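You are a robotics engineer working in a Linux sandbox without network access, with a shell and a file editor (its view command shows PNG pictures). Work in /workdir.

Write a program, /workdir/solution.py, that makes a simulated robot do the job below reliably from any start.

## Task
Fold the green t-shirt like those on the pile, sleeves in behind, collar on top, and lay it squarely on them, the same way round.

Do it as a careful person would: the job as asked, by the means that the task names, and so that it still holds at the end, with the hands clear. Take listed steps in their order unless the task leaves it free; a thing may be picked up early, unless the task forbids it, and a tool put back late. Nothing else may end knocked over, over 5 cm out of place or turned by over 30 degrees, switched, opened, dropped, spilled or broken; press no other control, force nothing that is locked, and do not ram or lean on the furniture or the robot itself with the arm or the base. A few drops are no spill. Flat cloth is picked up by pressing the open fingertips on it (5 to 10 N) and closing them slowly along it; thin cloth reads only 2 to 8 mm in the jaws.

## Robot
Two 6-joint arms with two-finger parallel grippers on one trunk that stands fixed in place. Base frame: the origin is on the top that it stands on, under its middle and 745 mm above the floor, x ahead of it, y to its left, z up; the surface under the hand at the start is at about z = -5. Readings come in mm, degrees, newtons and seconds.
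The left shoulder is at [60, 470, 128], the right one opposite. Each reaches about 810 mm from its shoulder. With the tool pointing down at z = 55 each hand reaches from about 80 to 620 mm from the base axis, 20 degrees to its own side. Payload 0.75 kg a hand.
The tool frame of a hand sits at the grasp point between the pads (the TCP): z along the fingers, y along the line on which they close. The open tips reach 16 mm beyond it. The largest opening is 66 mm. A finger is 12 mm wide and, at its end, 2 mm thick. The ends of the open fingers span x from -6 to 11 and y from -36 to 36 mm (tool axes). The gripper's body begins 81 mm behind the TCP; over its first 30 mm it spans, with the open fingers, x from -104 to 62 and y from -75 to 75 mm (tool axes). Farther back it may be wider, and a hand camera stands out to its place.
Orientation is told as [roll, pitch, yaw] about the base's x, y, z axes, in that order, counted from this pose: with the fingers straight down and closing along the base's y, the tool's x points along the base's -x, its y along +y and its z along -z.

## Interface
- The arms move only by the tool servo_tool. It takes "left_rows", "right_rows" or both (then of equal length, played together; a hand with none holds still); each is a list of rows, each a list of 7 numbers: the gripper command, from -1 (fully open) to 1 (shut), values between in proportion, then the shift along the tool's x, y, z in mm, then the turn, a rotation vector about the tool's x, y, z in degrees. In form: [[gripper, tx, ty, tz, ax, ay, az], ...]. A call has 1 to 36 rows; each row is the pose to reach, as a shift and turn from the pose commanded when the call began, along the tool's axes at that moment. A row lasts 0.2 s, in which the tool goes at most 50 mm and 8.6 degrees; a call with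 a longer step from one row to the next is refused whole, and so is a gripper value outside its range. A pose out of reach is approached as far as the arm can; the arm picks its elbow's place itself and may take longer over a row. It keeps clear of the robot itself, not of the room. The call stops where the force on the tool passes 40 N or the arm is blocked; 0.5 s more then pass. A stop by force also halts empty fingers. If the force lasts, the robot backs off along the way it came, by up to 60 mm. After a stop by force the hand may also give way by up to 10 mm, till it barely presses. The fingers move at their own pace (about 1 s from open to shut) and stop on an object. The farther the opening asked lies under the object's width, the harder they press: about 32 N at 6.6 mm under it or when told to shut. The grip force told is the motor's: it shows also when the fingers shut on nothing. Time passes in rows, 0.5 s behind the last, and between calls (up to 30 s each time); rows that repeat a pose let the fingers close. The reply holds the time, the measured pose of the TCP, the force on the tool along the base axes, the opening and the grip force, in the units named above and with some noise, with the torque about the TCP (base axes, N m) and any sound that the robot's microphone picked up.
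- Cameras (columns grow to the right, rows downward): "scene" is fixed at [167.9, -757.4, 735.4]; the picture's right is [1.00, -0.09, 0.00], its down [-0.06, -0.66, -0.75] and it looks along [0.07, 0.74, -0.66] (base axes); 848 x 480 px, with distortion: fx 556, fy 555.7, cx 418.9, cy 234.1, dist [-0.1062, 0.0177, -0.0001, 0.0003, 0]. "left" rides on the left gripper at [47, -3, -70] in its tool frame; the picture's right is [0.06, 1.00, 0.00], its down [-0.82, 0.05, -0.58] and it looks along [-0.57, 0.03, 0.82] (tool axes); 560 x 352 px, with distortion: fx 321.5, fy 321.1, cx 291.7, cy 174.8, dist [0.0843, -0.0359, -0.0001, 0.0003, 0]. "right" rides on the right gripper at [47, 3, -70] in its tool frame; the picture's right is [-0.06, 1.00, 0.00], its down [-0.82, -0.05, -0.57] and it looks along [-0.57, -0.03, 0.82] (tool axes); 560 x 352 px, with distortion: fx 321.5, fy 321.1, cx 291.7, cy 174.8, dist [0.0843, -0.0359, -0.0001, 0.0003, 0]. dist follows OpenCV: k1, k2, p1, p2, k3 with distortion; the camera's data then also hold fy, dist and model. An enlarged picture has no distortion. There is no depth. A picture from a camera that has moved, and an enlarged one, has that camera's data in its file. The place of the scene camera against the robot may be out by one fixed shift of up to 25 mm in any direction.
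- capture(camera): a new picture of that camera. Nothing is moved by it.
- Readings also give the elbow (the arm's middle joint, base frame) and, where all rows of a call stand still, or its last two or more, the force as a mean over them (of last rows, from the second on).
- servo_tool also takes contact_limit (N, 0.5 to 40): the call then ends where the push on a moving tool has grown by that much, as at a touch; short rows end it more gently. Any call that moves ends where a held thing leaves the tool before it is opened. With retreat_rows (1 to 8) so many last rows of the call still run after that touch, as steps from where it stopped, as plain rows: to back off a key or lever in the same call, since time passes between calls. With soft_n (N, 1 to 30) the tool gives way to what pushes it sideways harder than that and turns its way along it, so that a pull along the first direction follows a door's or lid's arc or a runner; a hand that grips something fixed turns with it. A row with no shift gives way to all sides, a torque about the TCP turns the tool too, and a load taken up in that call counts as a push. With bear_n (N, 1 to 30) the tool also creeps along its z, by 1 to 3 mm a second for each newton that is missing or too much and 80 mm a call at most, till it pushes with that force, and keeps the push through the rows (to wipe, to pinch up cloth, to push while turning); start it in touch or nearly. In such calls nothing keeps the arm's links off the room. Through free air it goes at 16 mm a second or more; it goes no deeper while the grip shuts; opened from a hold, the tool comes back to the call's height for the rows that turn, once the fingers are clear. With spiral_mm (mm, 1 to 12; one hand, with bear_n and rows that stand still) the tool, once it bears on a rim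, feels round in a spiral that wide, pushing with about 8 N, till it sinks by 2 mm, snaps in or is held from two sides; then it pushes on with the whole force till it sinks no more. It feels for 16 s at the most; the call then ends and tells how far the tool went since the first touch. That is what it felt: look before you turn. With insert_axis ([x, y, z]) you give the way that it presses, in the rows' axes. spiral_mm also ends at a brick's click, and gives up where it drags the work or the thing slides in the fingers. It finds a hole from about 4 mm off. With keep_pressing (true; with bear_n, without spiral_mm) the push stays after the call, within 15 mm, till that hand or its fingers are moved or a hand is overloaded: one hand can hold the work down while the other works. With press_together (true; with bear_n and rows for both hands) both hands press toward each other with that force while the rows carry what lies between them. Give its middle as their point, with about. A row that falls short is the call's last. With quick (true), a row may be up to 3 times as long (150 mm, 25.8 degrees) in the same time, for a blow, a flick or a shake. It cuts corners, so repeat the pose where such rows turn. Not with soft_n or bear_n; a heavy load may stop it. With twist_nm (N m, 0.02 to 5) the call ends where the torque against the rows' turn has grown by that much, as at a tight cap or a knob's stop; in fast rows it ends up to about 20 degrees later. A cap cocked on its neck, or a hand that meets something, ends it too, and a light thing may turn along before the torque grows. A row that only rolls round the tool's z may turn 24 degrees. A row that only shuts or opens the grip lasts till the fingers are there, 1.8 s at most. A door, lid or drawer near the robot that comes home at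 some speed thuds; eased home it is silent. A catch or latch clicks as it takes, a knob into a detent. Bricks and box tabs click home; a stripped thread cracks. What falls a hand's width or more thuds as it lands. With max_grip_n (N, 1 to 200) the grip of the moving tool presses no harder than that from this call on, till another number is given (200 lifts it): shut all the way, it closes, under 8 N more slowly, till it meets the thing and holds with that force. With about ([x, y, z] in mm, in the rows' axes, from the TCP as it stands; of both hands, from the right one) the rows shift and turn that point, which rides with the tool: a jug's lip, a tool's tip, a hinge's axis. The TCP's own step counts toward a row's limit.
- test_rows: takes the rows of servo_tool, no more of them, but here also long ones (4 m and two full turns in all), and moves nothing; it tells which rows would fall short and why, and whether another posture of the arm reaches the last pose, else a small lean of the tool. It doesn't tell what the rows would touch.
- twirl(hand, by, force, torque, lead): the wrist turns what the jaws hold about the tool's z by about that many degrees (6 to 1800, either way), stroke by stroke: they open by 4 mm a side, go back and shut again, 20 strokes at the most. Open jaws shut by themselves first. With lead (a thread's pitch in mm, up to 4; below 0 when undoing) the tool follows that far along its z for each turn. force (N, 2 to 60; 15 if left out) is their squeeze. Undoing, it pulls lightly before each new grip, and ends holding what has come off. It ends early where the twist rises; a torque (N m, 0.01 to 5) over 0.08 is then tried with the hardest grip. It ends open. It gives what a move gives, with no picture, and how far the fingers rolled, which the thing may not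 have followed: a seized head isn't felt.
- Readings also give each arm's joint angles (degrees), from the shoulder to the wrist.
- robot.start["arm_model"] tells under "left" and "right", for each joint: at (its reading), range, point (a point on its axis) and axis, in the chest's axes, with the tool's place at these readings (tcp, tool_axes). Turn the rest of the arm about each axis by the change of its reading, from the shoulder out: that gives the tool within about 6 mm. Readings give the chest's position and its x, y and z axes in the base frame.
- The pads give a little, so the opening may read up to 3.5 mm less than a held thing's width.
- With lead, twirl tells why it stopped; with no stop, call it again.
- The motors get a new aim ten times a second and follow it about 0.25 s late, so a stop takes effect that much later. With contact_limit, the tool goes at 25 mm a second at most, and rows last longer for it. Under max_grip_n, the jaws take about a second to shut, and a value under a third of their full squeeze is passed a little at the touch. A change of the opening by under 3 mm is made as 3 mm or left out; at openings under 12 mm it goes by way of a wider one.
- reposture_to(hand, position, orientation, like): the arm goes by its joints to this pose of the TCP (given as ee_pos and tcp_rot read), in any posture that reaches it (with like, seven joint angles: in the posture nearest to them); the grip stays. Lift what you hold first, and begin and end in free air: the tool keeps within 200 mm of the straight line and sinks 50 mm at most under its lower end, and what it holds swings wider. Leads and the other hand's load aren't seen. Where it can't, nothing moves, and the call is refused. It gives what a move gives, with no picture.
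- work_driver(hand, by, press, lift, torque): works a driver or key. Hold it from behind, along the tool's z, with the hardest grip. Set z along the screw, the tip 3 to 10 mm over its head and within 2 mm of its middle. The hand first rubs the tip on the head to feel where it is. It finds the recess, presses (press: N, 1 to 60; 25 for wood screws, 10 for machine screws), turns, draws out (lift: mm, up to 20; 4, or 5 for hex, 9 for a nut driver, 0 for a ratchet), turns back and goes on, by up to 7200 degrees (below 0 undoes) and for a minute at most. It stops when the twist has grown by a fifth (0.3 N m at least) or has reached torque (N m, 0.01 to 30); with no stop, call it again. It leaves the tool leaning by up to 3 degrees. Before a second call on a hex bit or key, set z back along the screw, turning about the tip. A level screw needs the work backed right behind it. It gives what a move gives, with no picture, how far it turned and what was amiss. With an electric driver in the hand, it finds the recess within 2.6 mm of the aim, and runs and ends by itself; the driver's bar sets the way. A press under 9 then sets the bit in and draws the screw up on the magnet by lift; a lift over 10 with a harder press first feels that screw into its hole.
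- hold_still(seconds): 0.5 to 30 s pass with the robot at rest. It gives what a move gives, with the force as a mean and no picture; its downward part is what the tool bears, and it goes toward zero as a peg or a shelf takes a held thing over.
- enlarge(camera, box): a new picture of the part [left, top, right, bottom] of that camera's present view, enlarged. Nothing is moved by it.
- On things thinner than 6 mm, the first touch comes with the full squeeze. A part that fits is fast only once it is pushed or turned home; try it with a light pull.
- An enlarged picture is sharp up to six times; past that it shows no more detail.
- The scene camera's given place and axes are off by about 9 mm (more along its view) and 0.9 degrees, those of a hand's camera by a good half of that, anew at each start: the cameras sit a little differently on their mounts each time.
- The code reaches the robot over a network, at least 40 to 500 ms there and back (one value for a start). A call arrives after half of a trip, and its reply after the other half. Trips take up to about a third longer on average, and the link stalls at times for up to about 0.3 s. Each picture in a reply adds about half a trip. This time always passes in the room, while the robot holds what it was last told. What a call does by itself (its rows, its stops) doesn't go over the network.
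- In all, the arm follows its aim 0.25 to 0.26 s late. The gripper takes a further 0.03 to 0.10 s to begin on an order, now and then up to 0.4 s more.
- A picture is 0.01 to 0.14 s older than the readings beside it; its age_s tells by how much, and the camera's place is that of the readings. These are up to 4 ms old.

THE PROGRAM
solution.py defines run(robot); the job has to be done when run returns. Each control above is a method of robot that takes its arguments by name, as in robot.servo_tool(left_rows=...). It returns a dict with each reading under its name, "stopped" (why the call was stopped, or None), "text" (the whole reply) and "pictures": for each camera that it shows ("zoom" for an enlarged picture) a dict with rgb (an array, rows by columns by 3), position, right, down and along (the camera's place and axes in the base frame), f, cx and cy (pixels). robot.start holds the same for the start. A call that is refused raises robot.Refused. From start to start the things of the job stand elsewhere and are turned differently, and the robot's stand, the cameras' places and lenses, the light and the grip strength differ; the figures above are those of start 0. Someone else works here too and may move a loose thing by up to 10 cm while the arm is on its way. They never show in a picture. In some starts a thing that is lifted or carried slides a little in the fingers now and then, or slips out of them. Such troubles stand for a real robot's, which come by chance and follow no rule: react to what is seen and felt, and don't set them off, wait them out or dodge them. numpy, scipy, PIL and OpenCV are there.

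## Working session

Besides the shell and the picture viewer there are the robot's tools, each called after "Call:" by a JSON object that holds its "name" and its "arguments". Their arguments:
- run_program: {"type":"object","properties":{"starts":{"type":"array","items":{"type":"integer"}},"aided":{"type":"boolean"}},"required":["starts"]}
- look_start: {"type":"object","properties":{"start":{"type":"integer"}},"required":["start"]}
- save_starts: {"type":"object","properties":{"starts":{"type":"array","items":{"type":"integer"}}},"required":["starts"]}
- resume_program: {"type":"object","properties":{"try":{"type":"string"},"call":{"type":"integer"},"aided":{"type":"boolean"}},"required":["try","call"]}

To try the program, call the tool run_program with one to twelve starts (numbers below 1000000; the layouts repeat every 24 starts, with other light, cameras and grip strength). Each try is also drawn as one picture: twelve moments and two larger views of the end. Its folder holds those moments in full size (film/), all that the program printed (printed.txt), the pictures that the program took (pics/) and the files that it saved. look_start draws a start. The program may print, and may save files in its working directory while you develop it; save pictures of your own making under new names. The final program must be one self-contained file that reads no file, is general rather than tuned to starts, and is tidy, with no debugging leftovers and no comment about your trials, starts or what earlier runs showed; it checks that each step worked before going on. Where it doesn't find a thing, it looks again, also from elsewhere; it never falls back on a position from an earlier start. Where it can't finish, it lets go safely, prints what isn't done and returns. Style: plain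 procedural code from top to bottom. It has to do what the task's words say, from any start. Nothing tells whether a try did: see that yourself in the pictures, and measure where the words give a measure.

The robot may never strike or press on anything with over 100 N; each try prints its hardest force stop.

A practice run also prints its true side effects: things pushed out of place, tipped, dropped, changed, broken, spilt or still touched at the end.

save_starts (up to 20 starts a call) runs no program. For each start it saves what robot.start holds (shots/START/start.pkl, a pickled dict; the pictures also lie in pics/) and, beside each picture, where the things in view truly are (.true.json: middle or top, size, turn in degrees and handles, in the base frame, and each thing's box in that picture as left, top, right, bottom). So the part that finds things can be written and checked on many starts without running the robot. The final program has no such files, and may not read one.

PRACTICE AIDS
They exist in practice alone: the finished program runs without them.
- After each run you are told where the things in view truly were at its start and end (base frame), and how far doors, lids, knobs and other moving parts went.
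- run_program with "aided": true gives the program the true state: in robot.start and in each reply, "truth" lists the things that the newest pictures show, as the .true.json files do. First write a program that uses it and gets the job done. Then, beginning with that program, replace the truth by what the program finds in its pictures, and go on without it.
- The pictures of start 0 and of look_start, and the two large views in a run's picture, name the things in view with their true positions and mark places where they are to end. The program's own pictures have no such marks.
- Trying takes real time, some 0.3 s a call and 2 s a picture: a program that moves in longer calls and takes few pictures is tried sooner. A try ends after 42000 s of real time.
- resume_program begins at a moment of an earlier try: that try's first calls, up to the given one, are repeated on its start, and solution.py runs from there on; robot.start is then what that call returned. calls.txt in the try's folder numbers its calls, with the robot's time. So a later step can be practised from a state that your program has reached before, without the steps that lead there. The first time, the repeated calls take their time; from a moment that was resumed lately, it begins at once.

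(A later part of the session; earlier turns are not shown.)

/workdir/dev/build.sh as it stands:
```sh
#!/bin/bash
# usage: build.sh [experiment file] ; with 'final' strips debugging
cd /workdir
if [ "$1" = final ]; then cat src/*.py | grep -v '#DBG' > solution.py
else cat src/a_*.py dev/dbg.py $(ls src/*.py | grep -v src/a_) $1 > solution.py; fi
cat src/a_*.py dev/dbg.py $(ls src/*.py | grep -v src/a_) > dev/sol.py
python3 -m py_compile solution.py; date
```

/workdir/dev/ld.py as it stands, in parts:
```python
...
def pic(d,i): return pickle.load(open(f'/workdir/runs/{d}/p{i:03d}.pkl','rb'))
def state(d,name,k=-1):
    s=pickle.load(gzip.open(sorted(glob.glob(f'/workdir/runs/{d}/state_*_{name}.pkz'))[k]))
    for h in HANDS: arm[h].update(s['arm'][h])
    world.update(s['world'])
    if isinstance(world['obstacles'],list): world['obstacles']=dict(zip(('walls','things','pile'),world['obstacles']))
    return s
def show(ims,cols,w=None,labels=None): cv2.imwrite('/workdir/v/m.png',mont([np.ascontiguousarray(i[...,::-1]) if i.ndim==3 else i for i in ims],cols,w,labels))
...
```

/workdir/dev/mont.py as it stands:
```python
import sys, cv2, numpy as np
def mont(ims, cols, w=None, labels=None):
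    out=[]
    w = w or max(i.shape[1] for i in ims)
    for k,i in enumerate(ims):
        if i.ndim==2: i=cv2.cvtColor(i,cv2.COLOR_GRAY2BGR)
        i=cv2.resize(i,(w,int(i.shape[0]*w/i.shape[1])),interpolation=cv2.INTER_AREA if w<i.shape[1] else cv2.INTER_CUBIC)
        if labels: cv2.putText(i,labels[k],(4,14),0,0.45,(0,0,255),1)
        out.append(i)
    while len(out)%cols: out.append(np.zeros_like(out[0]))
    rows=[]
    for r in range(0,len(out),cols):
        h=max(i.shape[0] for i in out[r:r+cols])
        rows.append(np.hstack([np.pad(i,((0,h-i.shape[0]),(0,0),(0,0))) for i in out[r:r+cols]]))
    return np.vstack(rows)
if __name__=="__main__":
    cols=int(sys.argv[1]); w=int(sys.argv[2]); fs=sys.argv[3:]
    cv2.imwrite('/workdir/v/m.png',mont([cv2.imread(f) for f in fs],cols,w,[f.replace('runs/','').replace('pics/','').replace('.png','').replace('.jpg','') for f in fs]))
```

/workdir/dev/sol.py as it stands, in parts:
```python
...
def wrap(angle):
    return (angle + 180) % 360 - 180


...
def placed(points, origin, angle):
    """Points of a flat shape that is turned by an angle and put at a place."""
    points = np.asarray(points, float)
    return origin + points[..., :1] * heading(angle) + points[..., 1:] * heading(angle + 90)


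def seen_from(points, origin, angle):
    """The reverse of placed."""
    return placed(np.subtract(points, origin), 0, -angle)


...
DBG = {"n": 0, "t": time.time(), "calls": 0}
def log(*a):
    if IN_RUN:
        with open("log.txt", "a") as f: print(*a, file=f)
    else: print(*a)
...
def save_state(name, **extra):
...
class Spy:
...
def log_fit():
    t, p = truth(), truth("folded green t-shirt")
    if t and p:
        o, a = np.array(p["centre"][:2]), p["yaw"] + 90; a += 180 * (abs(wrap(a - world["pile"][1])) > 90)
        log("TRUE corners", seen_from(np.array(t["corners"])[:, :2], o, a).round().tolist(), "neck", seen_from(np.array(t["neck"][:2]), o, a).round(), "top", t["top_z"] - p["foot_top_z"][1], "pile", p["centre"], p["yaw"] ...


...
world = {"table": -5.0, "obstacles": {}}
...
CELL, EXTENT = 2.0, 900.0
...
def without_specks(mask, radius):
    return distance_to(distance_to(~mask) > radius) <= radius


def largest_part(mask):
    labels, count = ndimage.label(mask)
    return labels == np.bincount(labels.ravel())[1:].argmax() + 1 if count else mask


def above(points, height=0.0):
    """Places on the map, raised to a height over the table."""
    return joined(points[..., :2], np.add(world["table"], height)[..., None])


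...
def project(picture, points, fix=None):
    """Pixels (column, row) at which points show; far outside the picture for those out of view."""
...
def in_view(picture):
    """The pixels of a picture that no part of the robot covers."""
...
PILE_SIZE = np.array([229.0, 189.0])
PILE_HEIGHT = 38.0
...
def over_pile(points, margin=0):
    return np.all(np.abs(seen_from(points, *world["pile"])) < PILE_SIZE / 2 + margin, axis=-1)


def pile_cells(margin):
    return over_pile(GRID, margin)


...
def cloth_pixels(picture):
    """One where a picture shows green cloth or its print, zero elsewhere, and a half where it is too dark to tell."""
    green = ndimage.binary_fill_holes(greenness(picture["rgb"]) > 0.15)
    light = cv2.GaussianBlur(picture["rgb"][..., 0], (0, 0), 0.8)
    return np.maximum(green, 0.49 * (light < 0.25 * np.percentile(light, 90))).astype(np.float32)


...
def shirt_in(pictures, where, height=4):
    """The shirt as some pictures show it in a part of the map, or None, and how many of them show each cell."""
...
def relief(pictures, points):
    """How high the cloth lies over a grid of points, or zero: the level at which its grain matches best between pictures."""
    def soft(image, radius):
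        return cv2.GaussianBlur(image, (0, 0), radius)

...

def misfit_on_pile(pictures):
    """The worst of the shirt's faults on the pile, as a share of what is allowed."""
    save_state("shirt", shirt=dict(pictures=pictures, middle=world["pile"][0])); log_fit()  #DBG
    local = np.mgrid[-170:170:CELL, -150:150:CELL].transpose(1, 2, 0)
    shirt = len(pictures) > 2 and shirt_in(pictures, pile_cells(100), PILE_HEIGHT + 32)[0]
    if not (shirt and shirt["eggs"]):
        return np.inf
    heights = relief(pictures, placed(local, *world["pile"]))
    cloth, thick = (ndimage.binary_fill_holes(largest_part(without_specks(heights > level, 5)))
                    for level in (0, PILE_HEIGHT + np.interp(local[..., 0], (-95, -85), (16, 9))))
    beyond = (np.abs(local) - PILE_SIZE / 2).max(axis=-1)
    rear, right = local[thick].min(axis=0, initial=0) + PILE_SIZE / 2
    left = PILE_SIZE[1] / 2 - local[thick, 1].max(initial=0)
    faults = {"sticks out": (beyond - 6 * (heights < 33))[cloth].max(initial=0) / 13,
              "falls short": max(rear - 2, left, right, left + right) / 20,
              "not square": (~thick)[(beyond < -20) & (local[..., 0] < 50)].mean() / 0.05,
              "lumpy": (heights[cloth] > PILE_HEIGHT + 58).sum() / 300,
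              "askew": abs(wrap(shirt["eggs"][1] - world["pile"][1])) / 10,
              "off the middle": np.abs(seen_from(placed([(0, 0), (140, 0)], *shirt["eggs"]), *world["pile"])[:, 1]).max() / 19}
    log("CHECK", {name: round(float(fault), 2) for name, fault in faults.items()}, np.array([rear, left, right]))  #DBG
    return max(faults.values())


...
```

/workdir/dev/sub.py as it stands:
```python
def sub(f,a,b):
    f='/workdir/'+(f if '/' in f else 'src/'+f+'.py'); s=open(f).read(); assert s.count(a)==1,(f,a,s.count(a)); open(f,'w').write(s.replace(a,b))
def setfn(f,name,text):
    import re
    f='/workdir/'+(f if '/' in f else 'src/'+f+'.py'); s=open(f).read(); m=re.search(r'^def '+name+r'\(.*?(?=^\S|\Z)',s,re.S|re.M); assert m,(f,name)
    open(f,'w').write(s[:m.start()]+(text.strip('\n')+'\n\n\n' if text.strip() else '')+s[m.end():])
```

```bash
cd /workdir; cat > /tmp/l.py <<'EOF'
import glob,re
for d in sorted(glob.glob('runs/049_start*')):
    L=open(d+'/log.txt').read().split('\n'); k=-1; t=c=None
    for l in L:
        if l.startswith('STATE shirt'): k+=1; call=l.split()[3]
        if l.startswith('TRUE'): t=l
        if l.startswith('CHECK'): c=l
        if re.match(r'STEP <[0-9i]',l):
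            cs=eval(re.search(r'corners (\[.*?\]\])',t).group(1)); cs=sorted(cs,key=lambda p:(p[0]<0,p[1]<0))
            print(d[-3:],k,call,l.split()[1],' '.join(f'{int(a)},{int(b)}' for a,b in cs),re.search(r'neck \[.*?\]',t).group(0)[4:], c and re.sub(r"'[a-z ]*': ",'',c[6:])); 
        if l.startswith('STEP <'): c=None
EOF
python3 /tmp/l.py; cat dev/t_st.py
```

```text
130 9 336 <1.96> 120,61 87,-102 -100,98 -101,-83  [107. -13.] {1.96, 0.03, 0.0, 0.03, 0.9, 1.1} [ 2.5 -5.5 -1.5]
130 31 827 <2.12> 111,80 93,-65 -89,109 -105,-72  [107.  -3.] {2.12, 0.62, 0.02, 0.0, 0.73, 1.38} [ 0.5 -9.5 12.5]
170 20 641 <1.35> 102,86 99,-96 -95,89 -98,-86  [111. -10.] {1.35, 0.72, 0.0, 0.0, 0.15, 0.26} [ 16.5   6.5 -17.5]
170 39 1171 <1.07> 100,98 105,-76 -89,100 -98,-71  [107.  21.] {0.12, 0.62, 0.07, 0.0, 0.33, 1.07} [12.5 -1.5 12.5]
170 54 1608 <1.51> 107,107 103,-65 -86,114 -86,-67  [113.  20.] {1.35, 0.62, 0.34, 0.0, 0.03, 1.51} [ 14.5 -17.5  12.5]
171 31 809 <1.19> 92,100 93,-105 -91,95 -103,-94  [105.  -3.] {1.19, 0.23, 0.04, 0.0, 0.04, 0.28} [  6.5   0.5 -13.5]
171 42 1100 <1.04> 90,112 106,-82 -92,102 -90,-78  [106.   8.] {1.04, 0.53, 0.29, 0.0, 0.08, 0.4} [ 12.5 -13.5   4.5]
172 28 741 <0.27> 101,85 106,-83 -102,90 -92,-91  [109.   5.] {0.27, 0.23, 0.0, 0.0, 0.12, 0.19} [ 2.5 -3.5  4.5]
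172 39 1031 <0.71> 94,84 89,-102 -102,85 -87,-96  [101.   5.] {0.58, 0.53, 0.05, 0.0, 0.29, 0.71} [ 6.5 10.5 -7.5]
173 54 1330 <0.35> 94,83 90,-85 -96,97 -108,-75  [94. -7.] {0.12, 0.35, 0.0, 0.0, 0.24, 0.18} [0.5 2.5 4.5]
175 19 587 <0.50> 95,94 83,-87 -92,102 -97,-77  [101.   0.] {0.42, 0.42, 0.01, 0.0, 0.5, 0.46} [ 8.5 -5.5  8.5]
175 37 1058 <0.45> 91,106 98,-80 -102,90 -91,-90  [106.  10.] {0.12, 0.45, 0.0, 0.0, 0.05, 0.1} [6.5 2.5 6.5]
177 8 288 <0.47> 104,91 92,-93 -99,89 -104,-92  [106.   3.] {0.12, 0.33, 0.0, 0.04, 0.47, 0.43} [ 4.5  6.5 -1.5]
177 21 609 <1.96> 103,110 112,-58 -105,92 -89,-82  [115.  14.] {1.96, 0.62, 0.07, 0.0, 0.32, 0.62} [ 12.5 -19.5  12.5]
177 32 901 <0.88> 105,89 76,-107 -96,102 -101,-89  [103.  -2.] {0.88, 0.23, 0.0, 0.0, 0.48, 0.49} [ 6.5 -5.5 -7.5]
177 41 1150 <1.50> 84,121 96,-90 -96,111 -93,-81  [103.  28.] {1.5, 0.53, 0.0, 0.05, 0.14, 1.2} [ 12.5 -19.5   2.5]
180 12 374 <1.35> 96,85 83,-98 -109,75 -83,-91  [112. -11.] {1.35, 0.03, 0.06, 0.01, 0.14, 0.79} [  2.5 -17.5  -5.5]
184 9 318 <2.59> 91,97 88,-97 -100,79 -89,-80  [103.  -8.] {0.58, 0.53, 2.59, 0.51, 0.5, 1.23} [12.5 -3.5 -3.5]
186 29 790 <0.41> 89,103 100,-95 -105,89 -102,-84  [108.   2.] {0.0, 0.33, 0.0, 0.0, 0.41, 0.4} [8.5 0.5 0.5]
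186 39 1053 <1.32> 105,103 104,-71 -100,94 -100,-80  [110.  28.] {0.73, 0.62, 0.0, 0.0, 0.15, 1.32} [10.5 -3.5 12.5]
188 8 284 <0.92> 107,74 91,-101 -93,104 -95,-86  [107.  -5.] {0.88, 0.42, 0.0, 0.0, 0.4, 0.92} [10.5 -9.5 -9.5]
188 20 597 <0.65> 95,105 91,-89 -88,107 -99,-83  [98. -4.] {0.58, 0.33, 0.0, 0.06, 0.18, 0.65} [ 8.5 -7.5 -7.5]
188 46 1236 <1.04> 121,45 93,-107 -87,80 -87,-90  [111. -22.] {1.04, 0.93, 0.39, 0.04, 0.43, 0.88} [ 20.5  14.5 -11.5]
exec(open('/workdir/dev/ld.py').read())
sol.log=lambda *a:None
ims=[];lab=[]
for n in sys.argv[1].split(','):
    r,s,k=n.replace('.',':').split(':'); d=f'{r}_start{s}'; st=state(d,'shirt',int(k)); P=[pic(d,i) for i in st['shirt']['pictures']]; sh=st['shirt']
    onp='eggs' not in sh; fr=world['pile'] if onp else (sh['middle'],sh['eggs'][1])
    u=np.mgrid[150:-150:-2.,130:-130:-2.].transpose(1,2,0); h=relief(P,placed(u,*fr))
    im=cv2.applyColorMap(np.uint8(np.minimum((h+41*(not onp))*2.3,255)),cv2.COLORMAP_TURBO)[...,::-1].copy(); im[h==0]=0
    cv2.rectangle(im,(65-47,75-57),(65+47,75+57),(255,255,255),1)
    for q in seen_from(np.array(tr(st)['corners'])[:,:2],*fr) if st['truth'] else (): cv2.circle(im,(int(65-q[1]/2),int(75-q[0]/2)),2,(255,0,255),-1)
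    ims.append(im); lab.append(n)
show(ims,int(sys.argv[2]),int(sys.argv[3]),lab)
```

```bash
cd /workdir; export OMP_NUM_THREADS=1; timeout 300 python3 dev/t_st.py 049.130:9,049.130:31,049.170:20,049.170:39,049.170:54,049.171:31,049.171:42,049.177:21,049.177:41,049.180:12,049.184:9,049.186:39,049.188:46,049.188:8,049.175:37 5 300
```

```text
(no output)
```

View /workdir/v/m.png

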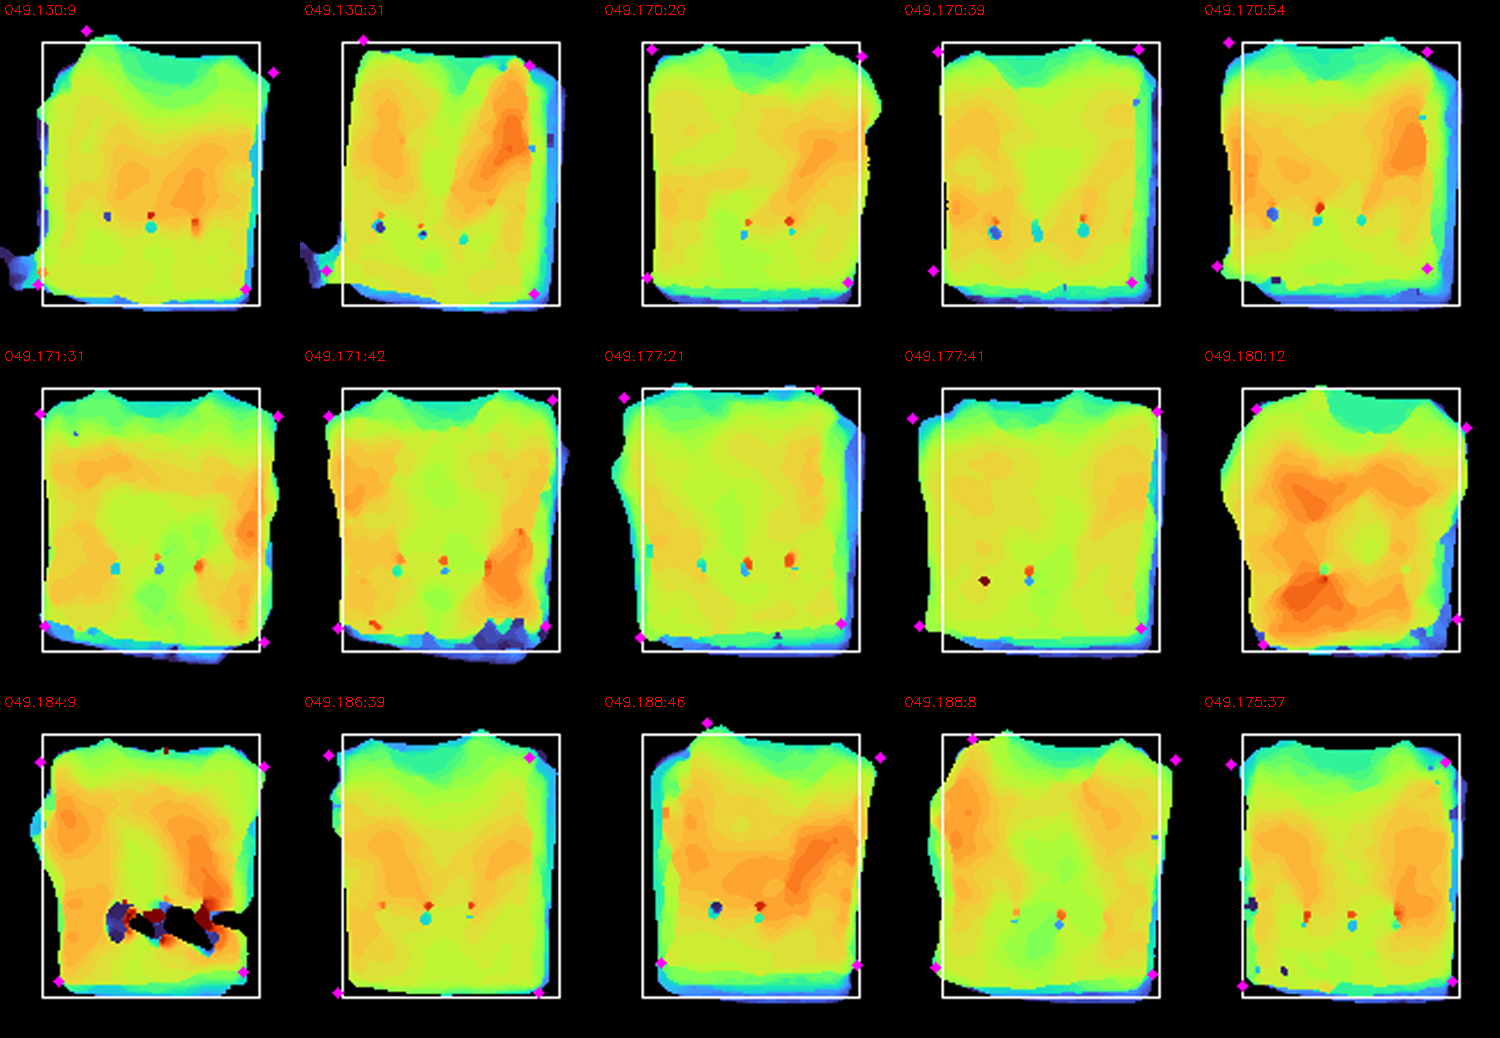

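```bash
cd /workdir; sed -n 1,175p src/g_shirt.py; cat dev/ld.py
```

```text
# ---------------------------------------------------------------- seeing the shirt

BULK = 1.5e6  # the shirt's area times its thickness, however it is folded


def look_at(place, shift=(0, 0), height=500):
    """A list with a picture from over a place, by whichever hand gets there."""
    for hand in sorted(nearest_first(place), key=lambda hand: arm[hand]["dazzled"]):
        tuck(OTHER[hand])
        pictures = look_from(hand, above(place + shift, height), above(place), np.copysign(150, arm[hand]["q"][5]))
        if pictures:
            return pictures
    return []


def outline_of(mask):
    contours = cv2.findContours(mask.astype(np.uint8), cv2.RETR_EXTERNAL, cv2.CHAIN_APPROX_NONE)[0]
    return max(contours, key=len)[:, 0, ::-1] * CELL - EXTENT


def cloth_pixels(picture):
    """One where a picture shows green cloth or its print, zero elsewhere, and a half where it is too dark to tell."""
    green = ndimage.binary_fill_holes(greenness(picture["rgb"]) > 0.15)
    light = cv2.GaussianBlur(picture["rgb"][..., 0], (0, 0), 0.8)
    return np.maximum(green, 0.49 * (light < 0.25 * np.percentile(light, 90))).astype(np.float32)


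def from_above(pictures, height):
    """Cloth and colours on a level, each cell as it shows from most nearly overhead, and how often it shows."""
    total, weights, count = 0, 1e-12, 0
    for picture in pictures:
        if height not in picture:
            layers, shown = on_map(picture, np.dstack([np.uint8(255 * cloth_pixels(picture)), picture["rgb"]]), above(GRID, height))
            eye = camera_pose(picture)[0]
            picture[height] = layers, (shown / (1 + (norm(GRID - eye[:2]) / (0.2 * eye[2])) ** 2) ** 4).astype(np.float32)
        layers, weight = picture[height]
        total, weights, count = total + layers * weight[..., None], weights + weight, count + (weight > 0)
    layers = total / weights[..., None]
    return layers[..., 0] > 127, layers[..., 1:], count


def print_pose(printed, colours):
    """The middle of the three eggs on the shirt and the way to its collar, or None if they do not all show."""
    depth, eggs = cv2.GaussianBlur(distance_to(~printed), (0, 0), 2), []
    for _ in range(3):
        if depth.max() < 6:
            return None
        distance = norm(GRID - GRID.reshape(-1, 2)[depth.argmax()])
        egg = printed & (distance < 20)
        red, _, blue = colours[egg].mean(axis=0)
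        eggs.append((blue / red, *GRID[egg].mean(axis=0)))
        depth[distance < 28] = 0
    orange, white, blue = in_a_row(np.array(sorted(eggs))[:, 1:])
    if 60 < norm(blue - orange) < 100 and norm(orange + blue - 2 * white) < 22:
        return white, bearing(blue - orange) + 90
    return None


def shirt_in(pictures, where, height=4):
    """The shirt as some pictures show it in a part of the map, or None, and how many of them show each cell."""
    cloth, colours, count = from_above(pictures, height)
    cloth = without_specks(cloth & where, 3)
    main, rest = largest_part(cloth), without_specks(cloth & largest_part(distance_to(cloth) < 22), 20)
    parted_by_print = (rest & ~main).any()
    mask = ndimage.binary_fill_holes(largest_part(~without_specks(~(main | rest), 36 if parted_by_print else 5)))
    if mask.sum() * CELL ** 2 < 12000:
        return None, count
    inner = distance_to(~mask) > 6
    printed = inner & (colours[..., 0] > 1.45 * np.median(colours[inner, 0]))
    return {"mask": mask, "outline": outline_of(mask), "middle": GRID[mask].mean(axis=0), "outside": distance_to(mask),
            "area": mask.sum() * CELL ** 2, "print": GRID[printed], "eggs": print_pose(printed, colours), "light": colours[..., 1],
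            "room": distance_to(~where)}, count


def see_shirt(near):
    """Look at the shirt from several places, till all of its outline has shown twice. None if it is not on the table."""
    pictures, target, shirt, first = [], near, None, DICE.uniform(0, 360)
    for k in range(9):
        pictures += look_at(target, 70 * heading(first + 137 * k), 520 - 40 * (k % 3))
        if not pictures:
            continue
        shirt, count = shirt_in(pictures, free_top())
        missing = world["top"] & ((shirt["outside"] < 12) & (count < 2) if shirt else (norm(GRID) < 650) & (count == 0))
        if shirt and k >= 2 and missing.sum() * CELL ** 2 < 300 * (k - 1):
            break
        target = GRID[largest_part(missing)].mean(axis=0) if missing.any() else shirt["middle"] if shirt else near
    if shirt and shirt["area"] < 80000:
        shirt = shirt_in(pictures, free_top(), round(BULK / shirt["area"] / 2))[0]
    if shirt: save_state("shirt", shirt=dict(shirt, pictures=pictures, outside=None, light=None, room=None))  #DBG
    return shirt


def see_pile(corners):
    """Pictures from over some corners of the pile."""
    return [picture for corner in corners
            for picture in look_at(placed(0.2 * PILE_SIZE * corner, *world["pile"]), placed(0.22 * PILE_SIZE * corner, 0, world["pile"][1]), 420)]


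def relief(pictures, points):
    """How high the cloth lies over a grid of points, or zero: the level at which its grain matches best between pictures."""
    def soft(image, radius):
        return cv2.GaussianBlur(image, (0, 0), radius)

    images = []
    for picture in pictures:
        light = np.log(picture["rgb"].sum(axis=2, dtype=np.float32) + 20)
        bare = without_specks((cloth_pixels(picture) < 0.5) & (in_view(picture) > 0), 24)
        images.append(np.dstack([soft(light, 1) - soft(light, 3), ~ndimage.binary_fill_holes(~bare)]))
    levels, matches = np.arange(0, 130, 3), [np.full(points.shape[:2], -2.0)]
    for level in levels[1:]:
        views, shown = map(np.array, zip(*[on_map(*view, above(points, level)) for view in zip(pictures, images)]))
        grain = shown * np.array([view / np.sqrt(soft(view ** 2, 2) + 1e-6) for view in views[..., 0]])
        count = shown.sum(axis=0)
        match = soft((grain.sum(axis=0) ** 2 - (grain ** 2).sum(axis=0)) / np.maximum(count ** 2 - count, 6), 2)
        bare_views = (shown * views[..., 1] > 0.5).sum(axis=0)
        matches.append(np.where((bare_views <= over_pile(points, -12)) & (count > 2), match, -3))
    return ndimage.median_filter(levels[np.argmax(matches, axis=0)], 5)


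def pile_is_bare():
    """Whether the pile's own print shows. If it does, note where the pile lies now."""
    views = []
    for corners in ([(1, 1), (-1, -1)], [(-1, 1), (0, 0), (1, -1)]):
        views += prints_near(see_pile(corners), placed((-EGGS_BELOW_MIDDLE, 0), *world["pile"]), 135)
        if len(views) > 1:
            places = np.array([[back_project(picture, eggs, height) for picture, eggs in views] for height in range(130)])
            eggs = places[places.std(axis=1).sum(axis=(1, 2)).argmin()].mean(axis=0)
            log("PILE", eggs[:, 2].mean() - world["table"], eggs[:, :2].mean(axis=0) - placed((-EGGS_BELOW_MIDDLE, 0), *world["pile"]))  #DBG
            if abs(eggs[0, 2] - world["table"] - EGG_HEIGHT) < 7:
                set_pile(eggs)
                return True
    return False


# ---------------------------------------------------------------- the shirt's pattern
# In the pattern x runs from the hem to the collar. A fold is (bearing, distance): what lies beyond that line is
# turned over. A lie is [x, y, angle] of the pattern on the table, followed by its folds.

HEM, ARMPIT, CUFF, SLEEVE_TIP, SEAM, NECK, COLLAR = HALF_PATTERN = np.array(
    [[0, 158], [243, 158], [234, 197], [315, 237], [378, 147], [411, 67], [426, 52]], float)
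MIRROR = np.array([1, -1])
PATTERN = np.vstack([HALF_PATTERN, [417, 0], HALF_PATTERN[::-1] * MIRROR])
BODY = PATTERN[np.abs(PATTERN[:, 1]) <= HEM[1]]
SHOULDERS = (NECK + SEAM) / 2 * np.array([(1, 1), MIRROR])
EGGS = np.array([263.0, 0.0])
PRINT = EGGS + ([[x, y] for x in (-15, 0, 15) for y in (-41, 0, 41)] + [[50, y] for y in (-55, -20, 20, 55)])
BEND = 14.0  # the length of cloth that a fold takes up
SIDE_FOLD = np.array([(16, 85), (386, 85)], float)  # the pinches for a side's fold
TOP_LENGTH = 228.0  # from the points of the collar to the last fold


def turned_over(points, fold):
    out = heading(fold[0])
    beyond = np.maximum(points @ out - fold[1], 0)[..., None]
    return points - (2 * beyond - np.minimum(beyond, BEND)) * out


def on_table(points, lie):
    """Where points of the pattern have got to."""
    for fold in lie[3:].reshape(-1, 2):
        points = turned_over(points, fold)
    return placed(points, lie[:2], lie[2])


def cut(polygon, beyond):
    """The part of a polygon in which a linear measure, given at its corners, is above zero."""
    corners = []
    for i in range(len(polygon)):
        if (beyond[i - 1] > 0) != (beyond[i] > 0):
            corners.append(polygon[i] + (polygon[i - 1] - polygon[i]) * beyond[i] / (beyond[i] - beyond[i - 1]))
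        if beyond[i] > 0:
            corners.append(polygon[i])
    return np.reshape(corners, (-1, 2))


import sys; sys.path.insert(0,'/workdir/dev')
import sol
from sol import *
from mont import mont
import gzip, glob
def pic(d,i): return pickle.load(open(f'/workdir/runs/{d}/p{i:03d}.pkl','rb'))
def state(d,name,k=-1):
    s=pickle.load(gzip.open(sorted(glob.glob(f'/workdir/runs/{d}/state_*_{name}.pkz'))[k]))
    for h in HANDS: arm[h].update(s['arm'][h])
    world.update(s['world'])
    if isinstance(world['obstacles'],list): world['obstacles']=dict(zip(('walls','things','pile'),world['obstacles']))
    return s
def show(ims,cols,w=None,labels=None): cv2.imwrite('/workdir/v/m.png',mont([np.ascontiguousarray(i[...,::-1]) if i.ndim==3 else i for i in ims],cols,w,labels))
def topview(im): return np.ascontiguousarray(im[::-1,::-1])
def ortho(P,mid,half=320,res=1.6,h=5):
    a=np.arange(half,-half,-res); G=above(np.stack(np.meshgrid(a+mid[0],a+mid[1],indexing='ij'),-1),h)
    out=np.zeros(G.shape,np.uint8); best=np.full(G.shape[:2],1e9)
    for p in P:
        im,ok=on_map(p,p['rgb'],G); c=camera_pose(p)[0]; d=np.where(ok,norm(G[...,:2]-c[:2])+3*np.maximum(0,15-cv2.distanceTransform(ok.astype(np.uint8),cv2.DIST_L2,3))*10,2e9); m=d<best; out[m]=im[m]; best[m]=d[m]
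    px=lambda p:(int((mid[1]+half-p[1])/res),int((mid[0]+half-p[0])/res))
    return out,px
def tr(s):
    t=[x for x in s['truth'] if x['name']=='green t-shirt']; return t[0] if t else None
def draw_state(d,k,half=320,res=1.6,line=False,name='shirt'):
    s=state(d,name,k); sh=s['shirt']; im,px=ortho([pic(d,i) for i in sh['pictures']],sh['middle'],half,res)
    if line: cv2.polylines(im,[np.array([px(p) for p in sh['outline']])],True,(255,0,255),1)
    t=tr(s)
    if t:
        for c,p in zip('hHsSn',t['own_corners']+[t['neck']]): cv2.circle(im,px(p),2,(255,0,0),-1); cv2.putText(im,c,px(p),0,0.5,(255,0,0),1)
    return im,px,s
def nstates(d,name='shirt'): return len(glob.glob(f'/workdir/runs/{d}/state_*_{name}.pkz'))
def reshirt(d,k):
    s=state(d,'shirt',k); return shirt_in([pic(d,i) for i in s['shirt']['pictures']],free_top())[0]
def draw_lie(im,px,lie):
    for l,c in zip(layers_of(lie),itertools.cycle(((255,255,0),(0,255,255),(255,0,255)))): cv2.polylines(im,[np.array([px(p) for p in l])],True,c,1)
def cached(pat): 
    for f in sorted(glob.glob(f'/workdir/cache/{pat}.pkz')):
        c=pickle.load(gzip.open(f)); m=c['shirt']['middle']; c['shirt']['area']=c['shirt']['mask'].sum()*4; c['px']=lambda p,m=m:(int((m[1]+320-p[1])/1.6),int((m[0]+320-p[0])/1.6)); yield c
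def marks(c):
    im=c['im'].copy(); t=c['truth']
    for ch,p in zip('hHsSn',t['own_corners']+[t['neck']] if t else []): cv2.circle(im,c['px'](p),2,(255,0,0),-1); cv2.putText(im,ch,c['px'](p),0,0.5,(255,0,0),1)
    return im
```

```bash
cd /workdir; sed -n 1,125p src/d_cam.py
```

```text
# ---------------------------------------------------------------- cameras

CELL, EXTENT = 2.0, 900.0
AXIS = np.arange(-EXTENT, EXTENT, CELL, dtype=np.float32)
GRID = np.stack(np.meshgrid(AXIS, AXIS, indexing="ij"), axis=-1)


def at(grid, points):
    """The values of a map of the table at some places."""
    index = np.clip(np.rint((np.asarray(points)[..., :2] + EXTENT) / CELL).astype(int), 0, len(AXIS) - 1)
    return grid[index[..., 0], index[..., 1]]


def distance_to(mask):
    return np.minimum(cv2.distanceTransform((~mask).astype(np.uint8), cv2.DIST_L2, 5), EXTENT) * CELL


def depth_in(mask):
    """How far each cell lies inside a mask; below zero outside it."""
    return distance_to(~mask) - distance_to(mask)


def without_specks(mask, radius):
    return distance_to(distance_to(~mask) > radius) <= radius


def largest_part(mask):
    labels, count = ndimage.label(mask)
    return labels == np.bincount(labels.ravel())[1:].argmax() + 1 if count else mask


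def above(points, height=0.0):
    """Places on the map, raised to a height over the table."""
    return joined(points[..., :2], np.add(world["table"], height)[..., None])


def camera_axes(picture):
    return np.c_[picture["right"], picture["down"], picture["along"]]


def camera_pose(picture, fix=None):
    """Where the hand's camera truly was for a picture."""
    hand, q = picture["hand"], picture["joints"]
    fix = arm[hand]["fix"] if fix is None else fix
    read_tcp, read_axes = chain(q)[2:]
    tcp, axes = tool_pose(hand, q + fix[JOINTS], fix)
    change = axes @ read_axes.T
    place = tcp + change @ (picture["position"] - SHOULDER[hand] - read_tcp) + axes @ fix[LENS_SHIFT]
    return place, change @ camera_axes(picture) @ rot_by(fix[LENS_TURN])


def project(picture, points, fix=None):
    """Pixels (column, row) at which points show; far outside the picture for those out of view."""
    fix = arm[picture["hand"]]["fix"] if fix is None else fix
    place, axes = camera_pose(picture, fix)
    local = (points - place) @ axes
    flat = local[..., :2] / np.maximum(local[..., 2:], 1.0)
    r2 = np.minimum((flat ** 2).sum(axis=-1, keepdims=True), 1.5)
    flat = flat * (1 + picture["dist"][0] * r2 + picture["dist"][1] * r2 ** 2) * (1 + fix[FOCUS])
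    return flat * [picture["f"], picture["fy"]] + [picture["cx"], picture["cy"]]


def back_project(picture, pixels, height):
    """Where the rays through some pixels meet a level over the table."""
    lens = np.array([[picture["f"], 0, picture["cx"]], [0, picture["fy"], picture["cy"]], [0, 0, 1]])
    flat = cv2.undistortPoints(np.asarray(pixels, float)[None], lens, np.asarray(picture["dist"]))[:, 0]
    place, axes = camera_pose(picture)
    rays = np.c_[flat, np.ones(len(flat))] @ axes.T
    return place + rays * (world["table"] + height - place[2]) / rays[:, 2:]


def sample(image, pixels):
    return cv2.remap(image, pixels.astype(np.float32), None, cv2.INTER_LINEAR)


def develop(picture):
    """Take the camera's colour cast out of a picture, and deepen its tones if the camera is dazzled."""
    camera = arm[picture["hand"]]
    picture["rgb"] = np.uint8(255 * np.minimum(picture["raw"] * camera["gains"] / 255, 1) ** (2.3 if camera["dazzled"] else 1))


def balance_white(hand, pictures):
    """Learn how to develop a hand's pictures, these and all later ones. The table is their lightest part."""
    pixels = np.vstack([picture["raw"][::4, ::4].reshape(-1, 3) for picture in pictures])
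    usable = pixels[pixels.max(axis=1) < 254]
    white = np.median(usable[usable[:, 2] >= np.percentile(usable[:, 2], 85)], axis=0)
    arm[hand].update(gains=white.mean() / white, dazzled=(pixels.min(axis=1) > 248).mean() > 0.3)
    for picture in pictures:
        develop(picture)


def take_picture(hand):
    picture = dict(link["robot"].capture(camera=hand)["pictures"][hand], hand=hand, joints=read_joints(hand))
    picture["raw"] = picture["rgb"]
    develop(picture)
    picture["robot"] = np.vstack([MAST_BALLS, arm_balls(hand, true_joints(hand))[2:11],
                                  arm_balls(OTHER[hand], true_joints(OTHER[hand]))[2:]])
    log_picture(picture)  #DBG
    return picture


def find_fingers(pictures):
    """The pixels that a hand's open fingers cover: those that stay dark in its pictures."""
    light = np.percentile([picture["rgb"].mean(axis=-1) for picture in pictures], 75, axis=0)
    dark = ndimage.binary_opening(light < 0.55 * np.percentile(light, 85), iterations=2)
    labels, mask = ndimage.label(dark)[0], np.zeros(dark.shape, np.uint8)
    rows, columns = dark.shape
    for column in (3, columns - 4):
        finger = labels == np.bincount(labels[:, column], minlength=2)[1:].argmax() + 1
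        outline = np.vstack([np.argwhere(finger)[:, ::-1], [column, rows]])
        cv2.fillPoly(mask, [cv2.convexHull(outline.astype(np.int32))], 1)
    return cv2.dilate(mask, np.ones((15, 15)))


def in_view(picture):
    """The pixels of a picture that no part of the robot covers."""
    if "free" not in picture:
        covered = arm[picture["hand"]]["fingers"].copy()
        place, axes = camera_pose(picture)
        for ball in picture["robot"]:
            ray = unit(ball[:3] - place)
            if ray @ axes[:, 2] > 0.4:
                across = unit(np.cross(ray, axes[:, 1]))
                rim = np.array([ball[:3] + ball[3] * rot_by(ray * angle) @ across for angle in range(0, 360, 30)])
                cv2.fillPoly(covered, [project(picture, rim).astype(np.int32)], 1)
```

```bash
cd /workdir; export OMP_NUM_THREADS=1; cat > /tmp/v.py <<'EOF'
exec(open('/workdir/dev/ld.py').read())
d='049_start130'; st=state(d,'shirt',9); P=[pic(d,i) for i in st['shirt']['pictures']]
ims=[]
for p in P:
    im=p['rgb'].copy(); c=cloth_pixels(p)>0.5; v=in_view(p)>0
    im[c&~ndimage.binary_erosion(c)]=(255,0,255); im[v&~ndimage.binary_erosion(v)]=(255,255,0)
    q=project(p,above(placed(np.array([-85.,115]),*world['pile']),15)); cv2.circle(im,tuple(map(int,q)),4,(255,0,0),1); ims.append(im)
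show(ims,3,500)
EOF
timeout 100 python3 /tmp/v.py
```

```text
(no output)
```

View /workdir/v/m.png

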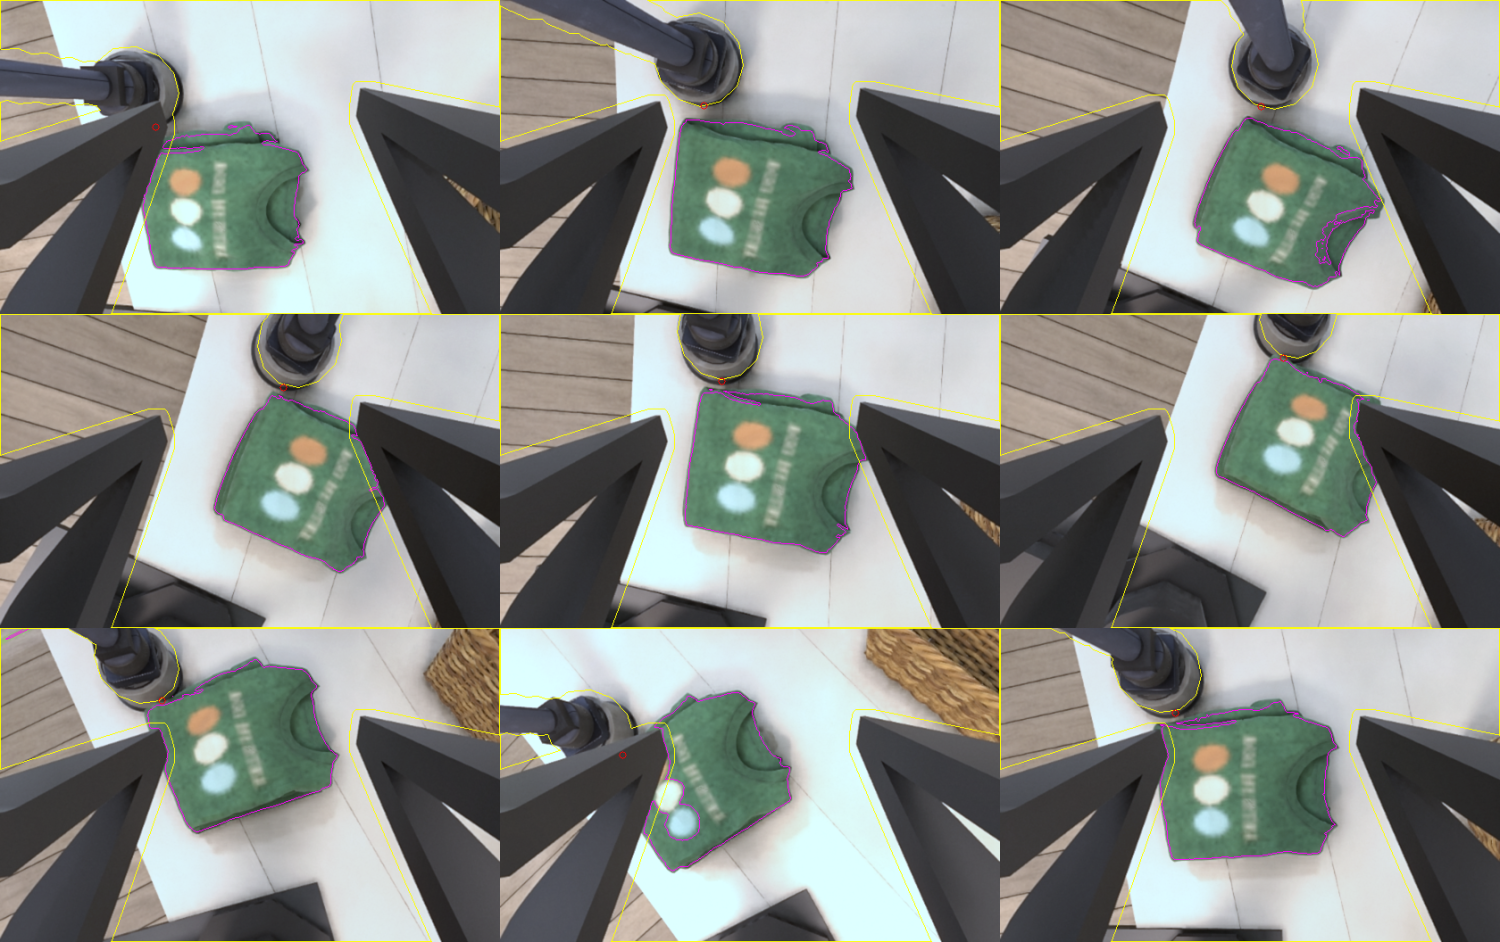

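```bash
cd /workdir; export OMP_NUM_THREADS=1; cp -r src dev/src_051; python3 - <<'EOF'
exec(open('dev/sub.py').read())
sub('g_shirt','''        bare = without_specks((cloth_pixels(picture) < 0.5) & (in_view(picture) > 0), 24)
        images.append(np.dstack([soft(light, 1) - soft(light, 3), ~ndimage.binary_fill_holes(~bare)]))
''','''        images.append(np.dstack([soft(light, 1) - soft(light, 3), without_specks(cloth_pixels(picture) < 0.5, 24)]))
''')
sub('g_shirt','''        bare_views = (shown * views[..., 1] > 0.5).sum(axis=0)
        matches.append(np.where((bare_views <= over_pile(points, -12)) & (count > 2), match, -3))
''','''        bare = (shown * views[..., 1] > 0.5).any(axis=0) & ~over_pile(points, -15)
        matches.append(np.where(bare | (count < 3), -3, match))
''')
setfn('i_fold','misfit_on_pile','''def fit_on_pile(pictures):
    """The worst of the shirt's faults on the pile, as a share of what is allowed, and how far each half of it lies off."""
    save_state("shirt", shirt=dict(pictures=pictures, middle=world["pile"][0])); log_fit()  #DBG
    local = np.mgrid[-170:170:CELL, -150:150:CELL].transpose(1, 2, 0)
    shirt = len(pictures) > 2 and shirt_in(pictures, pile_cells(100), PILE_HEIGHT + 32)[0]
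    if not (shirt and shirt["eggs"]):
        return np.inf, []
    heights = relief(pictures, placed(local, *world["pile"]))
    cloth, thick = (ndimage.binary_fill_holes(largest_part(without_specks(heights > level, 5)))
                    for level in (0, PILE_HEIGHT + np.interp(local[..., 0], (-95, -85), (16, 9))))

    def overhang(part):
        """How far a part reaches beyond the pile's front, left, rear and right edge."""
        return np.c_[local[part], -local[part]].max(axis=0, initial=0) - np.tile(PILE_SIZE / 2, 2)

    beyond = (np.abs(local) - PILE_SIZE / 2).max(axis=-1)
    front, left, rear, right = overhang(thick)
    middles = seen_from(placed([(0, 0), (120, 0)], *shirt["eggs"]), *world["pile"])[:, 1]
    faults = {"sticks out": (beyond - 6 * (heights < 33))[cloth].max(initial=0) / 13,
              "falls short": -min(rear + 2, left, right, left + right) / 20,
              "not square": (~thick)[(beyond < -20) & (local[..., 0] < 50)].mean() / 0.05,
              "lumpy": (heights[cloth] > PILE_HEIGHT + 58).sum() / 300,
              "askew": abs(wrap(shirt["eggs"][1] - world["pile"][1])) / 12,
              "off the middle": np.abs(middles).max() / 20}
    offsets = [np.array([along, 0.3 * middle + overhang(thick & (half * local[..., 0] > 0)) @ (0, 0.35, 0, -0.35)])
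               for half, along, middle in zip((-1, 1), (rear.clip(-12, 5) - rear, max(front - 3, 0)), middles)]
    log("CHECK", {name: round(float(fault), 2) for name, fault in faults.items()}, -np.array([rear, left, right]), *offsets)  #DBG
    return max(faults.values()), offsets
''')
EOF
dev/build.sh; grep -n "def over_pile" -A4 src/*.py
cat > /tmp/c.py <<'EOF'
exec(open('/workdir/dev/ld.py').read())
import re
sol.log_fit=lambda:None
for n in sys.argv[1].split(','):
    r,s,k=n.replace('.',':').split(':'); d=f'{r}_start{s}'; st=state(d,'shirt',int(k)); P=[pic(d,i) for i in st['shirt']['pictures']]
    sol.log=lambda *a: print(n,list(a[1].values()),*a[2:])
    fit_on_pile(P)
EOF
(timeout 300 python3 /tmp/c.py 049.130:9,049.130:31,049.170:20,049.170:39,049.170:54,049.171:31,049.171:42,049.177:21,049.177:41,049.180:12,049.184:9,049.186:39,049.188:46 > /tmp/a.txt &  timeout 300 python3 /tmp/c.py 049.172:28,049.172:39,049.173:54,049.175:19,049.175:37,049.177:8,049.177:32,049.186:29,049.188:8,049.188:20,051.177:0,051.177:2,051.177:3 > /tmp/b.txt; wait); cat /tmp/a.txt; echo; cat /tmp/b.txt
```

```text
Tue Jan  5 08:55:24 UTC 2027
src/e_survey.py:88:def over_pile(points, margin=0):
src/e_survey.py-89-    return np.all(np.abs(seen_from(points, *world["pile"])) < PILE_SIZE / 2 + margin, axis=-1)
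src/e_survey.py-90-
src/e_survey.py-91-
src/e_survey.py-92-def pile_cells(margin):
049.130:9 [0.58, 0.23, 0.0, 0.03, 0.75, 0.89] [ 6.5 -1.5 -1.5] [0.  3.1] [ 0.  -5.4]
049.130:31 [0.88, 0.62, 0.02, 0.0, 0.61, 1.31] [ 4.5 -7.5 12.5] [ 0.  15.6] [0.  6.8]
049.170:20 [1.35, 0.72, 0.0, 0.0, 0.13, 0.25] [ 16.5   6.5 -17.5] [ 4.5 -4.8] [ 0.  -7.9]
049.170:39 [0.12, 0.72, 0.05, 0.0, 0.28, 0.96] [16.5 -1.5 12.5] [4.5 7.2] [ 0.  10.7]
049.170:54 [1.35, 0.72, 0.24, 0.02, 0.03, 1.43] [ 16.5 -17.5  14.5] [ 4.5 18.8] [ 0.  19.8]
049.171:31 [1.19, 0.23, 0.02, 0.07, 0.04, 0.26] [  6.5   0.5 -13.5] [ 0.  -4.8] [ 0.  -6.5]
049.171:42 [1.04, 0.62, 0.11, 0.07, 0.06, 0.36] [ 14.5 -11.5   4.5] [2.5 5.9] [0.  7.8]
049.177:21 [1.96, 0.62, 0.01, 0.07, 0.26, 0.53] [ 14.5 -19.5  12.5] [2.5 7.5] [ 0.  15.1]
049.177:41 [1.5, 0.53, 0.0, 0.06, 0.12, 1.12] [ 12.5 -19.5   2.5] [ 0.5 12.1] [ 0.  14.4]
049.180:12 [1.35, 0.12, 0.06, 0.01, 0.11, 0.75] [  4.5 -17.5  -5.5] [0.  0.4] [0.  0.6]
049.184:9 [0.58, 0.53, 0.06, 0.0, 0.42, 1.08] [12.5 -3.5 -1.5] [0.5 0.2] [ 0.  -5.8]
049.186:39 [0.73, 0.72, 0.0, 0.0, 0.13, 1.23] [10.5 -3.5 14.5] [ 0.  10.6] [ 0.  13.7]
049.188:46 [1.04, 0.82, 0.3, 0.06, 0.36, 0.76] [ 18.5  16.5 -11.5] [ 6.5 -8.2] [  0.  -14.4]

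049.172:28 [0.27, 0.23, 0.0, 0.0, 0.1, 0.18] [ 4.5 -3.5  4.5] [0. 1.] [0.  2.5]
049.172:39 [0.58, 0.53, 0.01, 0.0, 0.24, 0.63] [12.5 10.5 -7.5] [ 0.5 -1.6] [ 0.  -2.5]
049.173:54 [0.0, 0.35, 0.0, 0.0, 0.2, 0.13] [6.5 2.5 4.5] [0.  2.8] [ 0.  -2.2]
049.175:19 [0.42, 0.53, 0.01, 0.02, 0.42, 0.44] [12.5 -5.5  8.5] [0.5 7.5] [0.  0.9]
049.175:37 [0.12, 0.45, 0.0, 0.01, 0.05, 0.09] [10.5  2.5  6.5] [0.  0.5] [0.  0.9]
049.177:8 [0.12, 0.33, 0.0, 0.23, 0.4, 0.33] [ 4.5  6.5 -1.5] [ 0.  -0.4] [ 0.  -5.5]
049.177:32 [0.88, 0.23, 0.0, 0.02, 0.4, 0.46] [ 6.5 -5.5 -7.5] [0.  5.6] [ 0. -3.]
049.186:29 [0.0, 0.42, 0.0, 0.0, 0.34, 0.31] [10.5  0.5  0.5] [0.  0.7] [0.  1.8]
049.188:8 [0.88, 0.42, 0.0, 0.0, 0.33, 0.8] [10.5 -9.5 -9.5] [0.  0.5] [ 0.  -4.8]
049.188:20 [0.58, 0.33, 0.0, 0.09, 0.15, 0.62] [ 8.5 -7.5 -7.5] [0.  9.3] [0.  1.9]
051.177:0 [0.27, 0.62, 0.0, 0.02, 0.15, 1.27] [ 4.5 -3.5 12.5] [ 0.  13.2] [ 0. 12.]
051.177:2 [0.27, 0.23, 0.0, 0.01, 0.92, 1.09] [ 2.5  4.5 -1.5] [0.  1.7] [  0.  -10.7]
051.177:3 [0.88, 0.72, 0.04, 0.0, 0.42, 1.37] [  2.5 -11.5  14.5] [ 0.  17.3] [ 0.  12.1]
```

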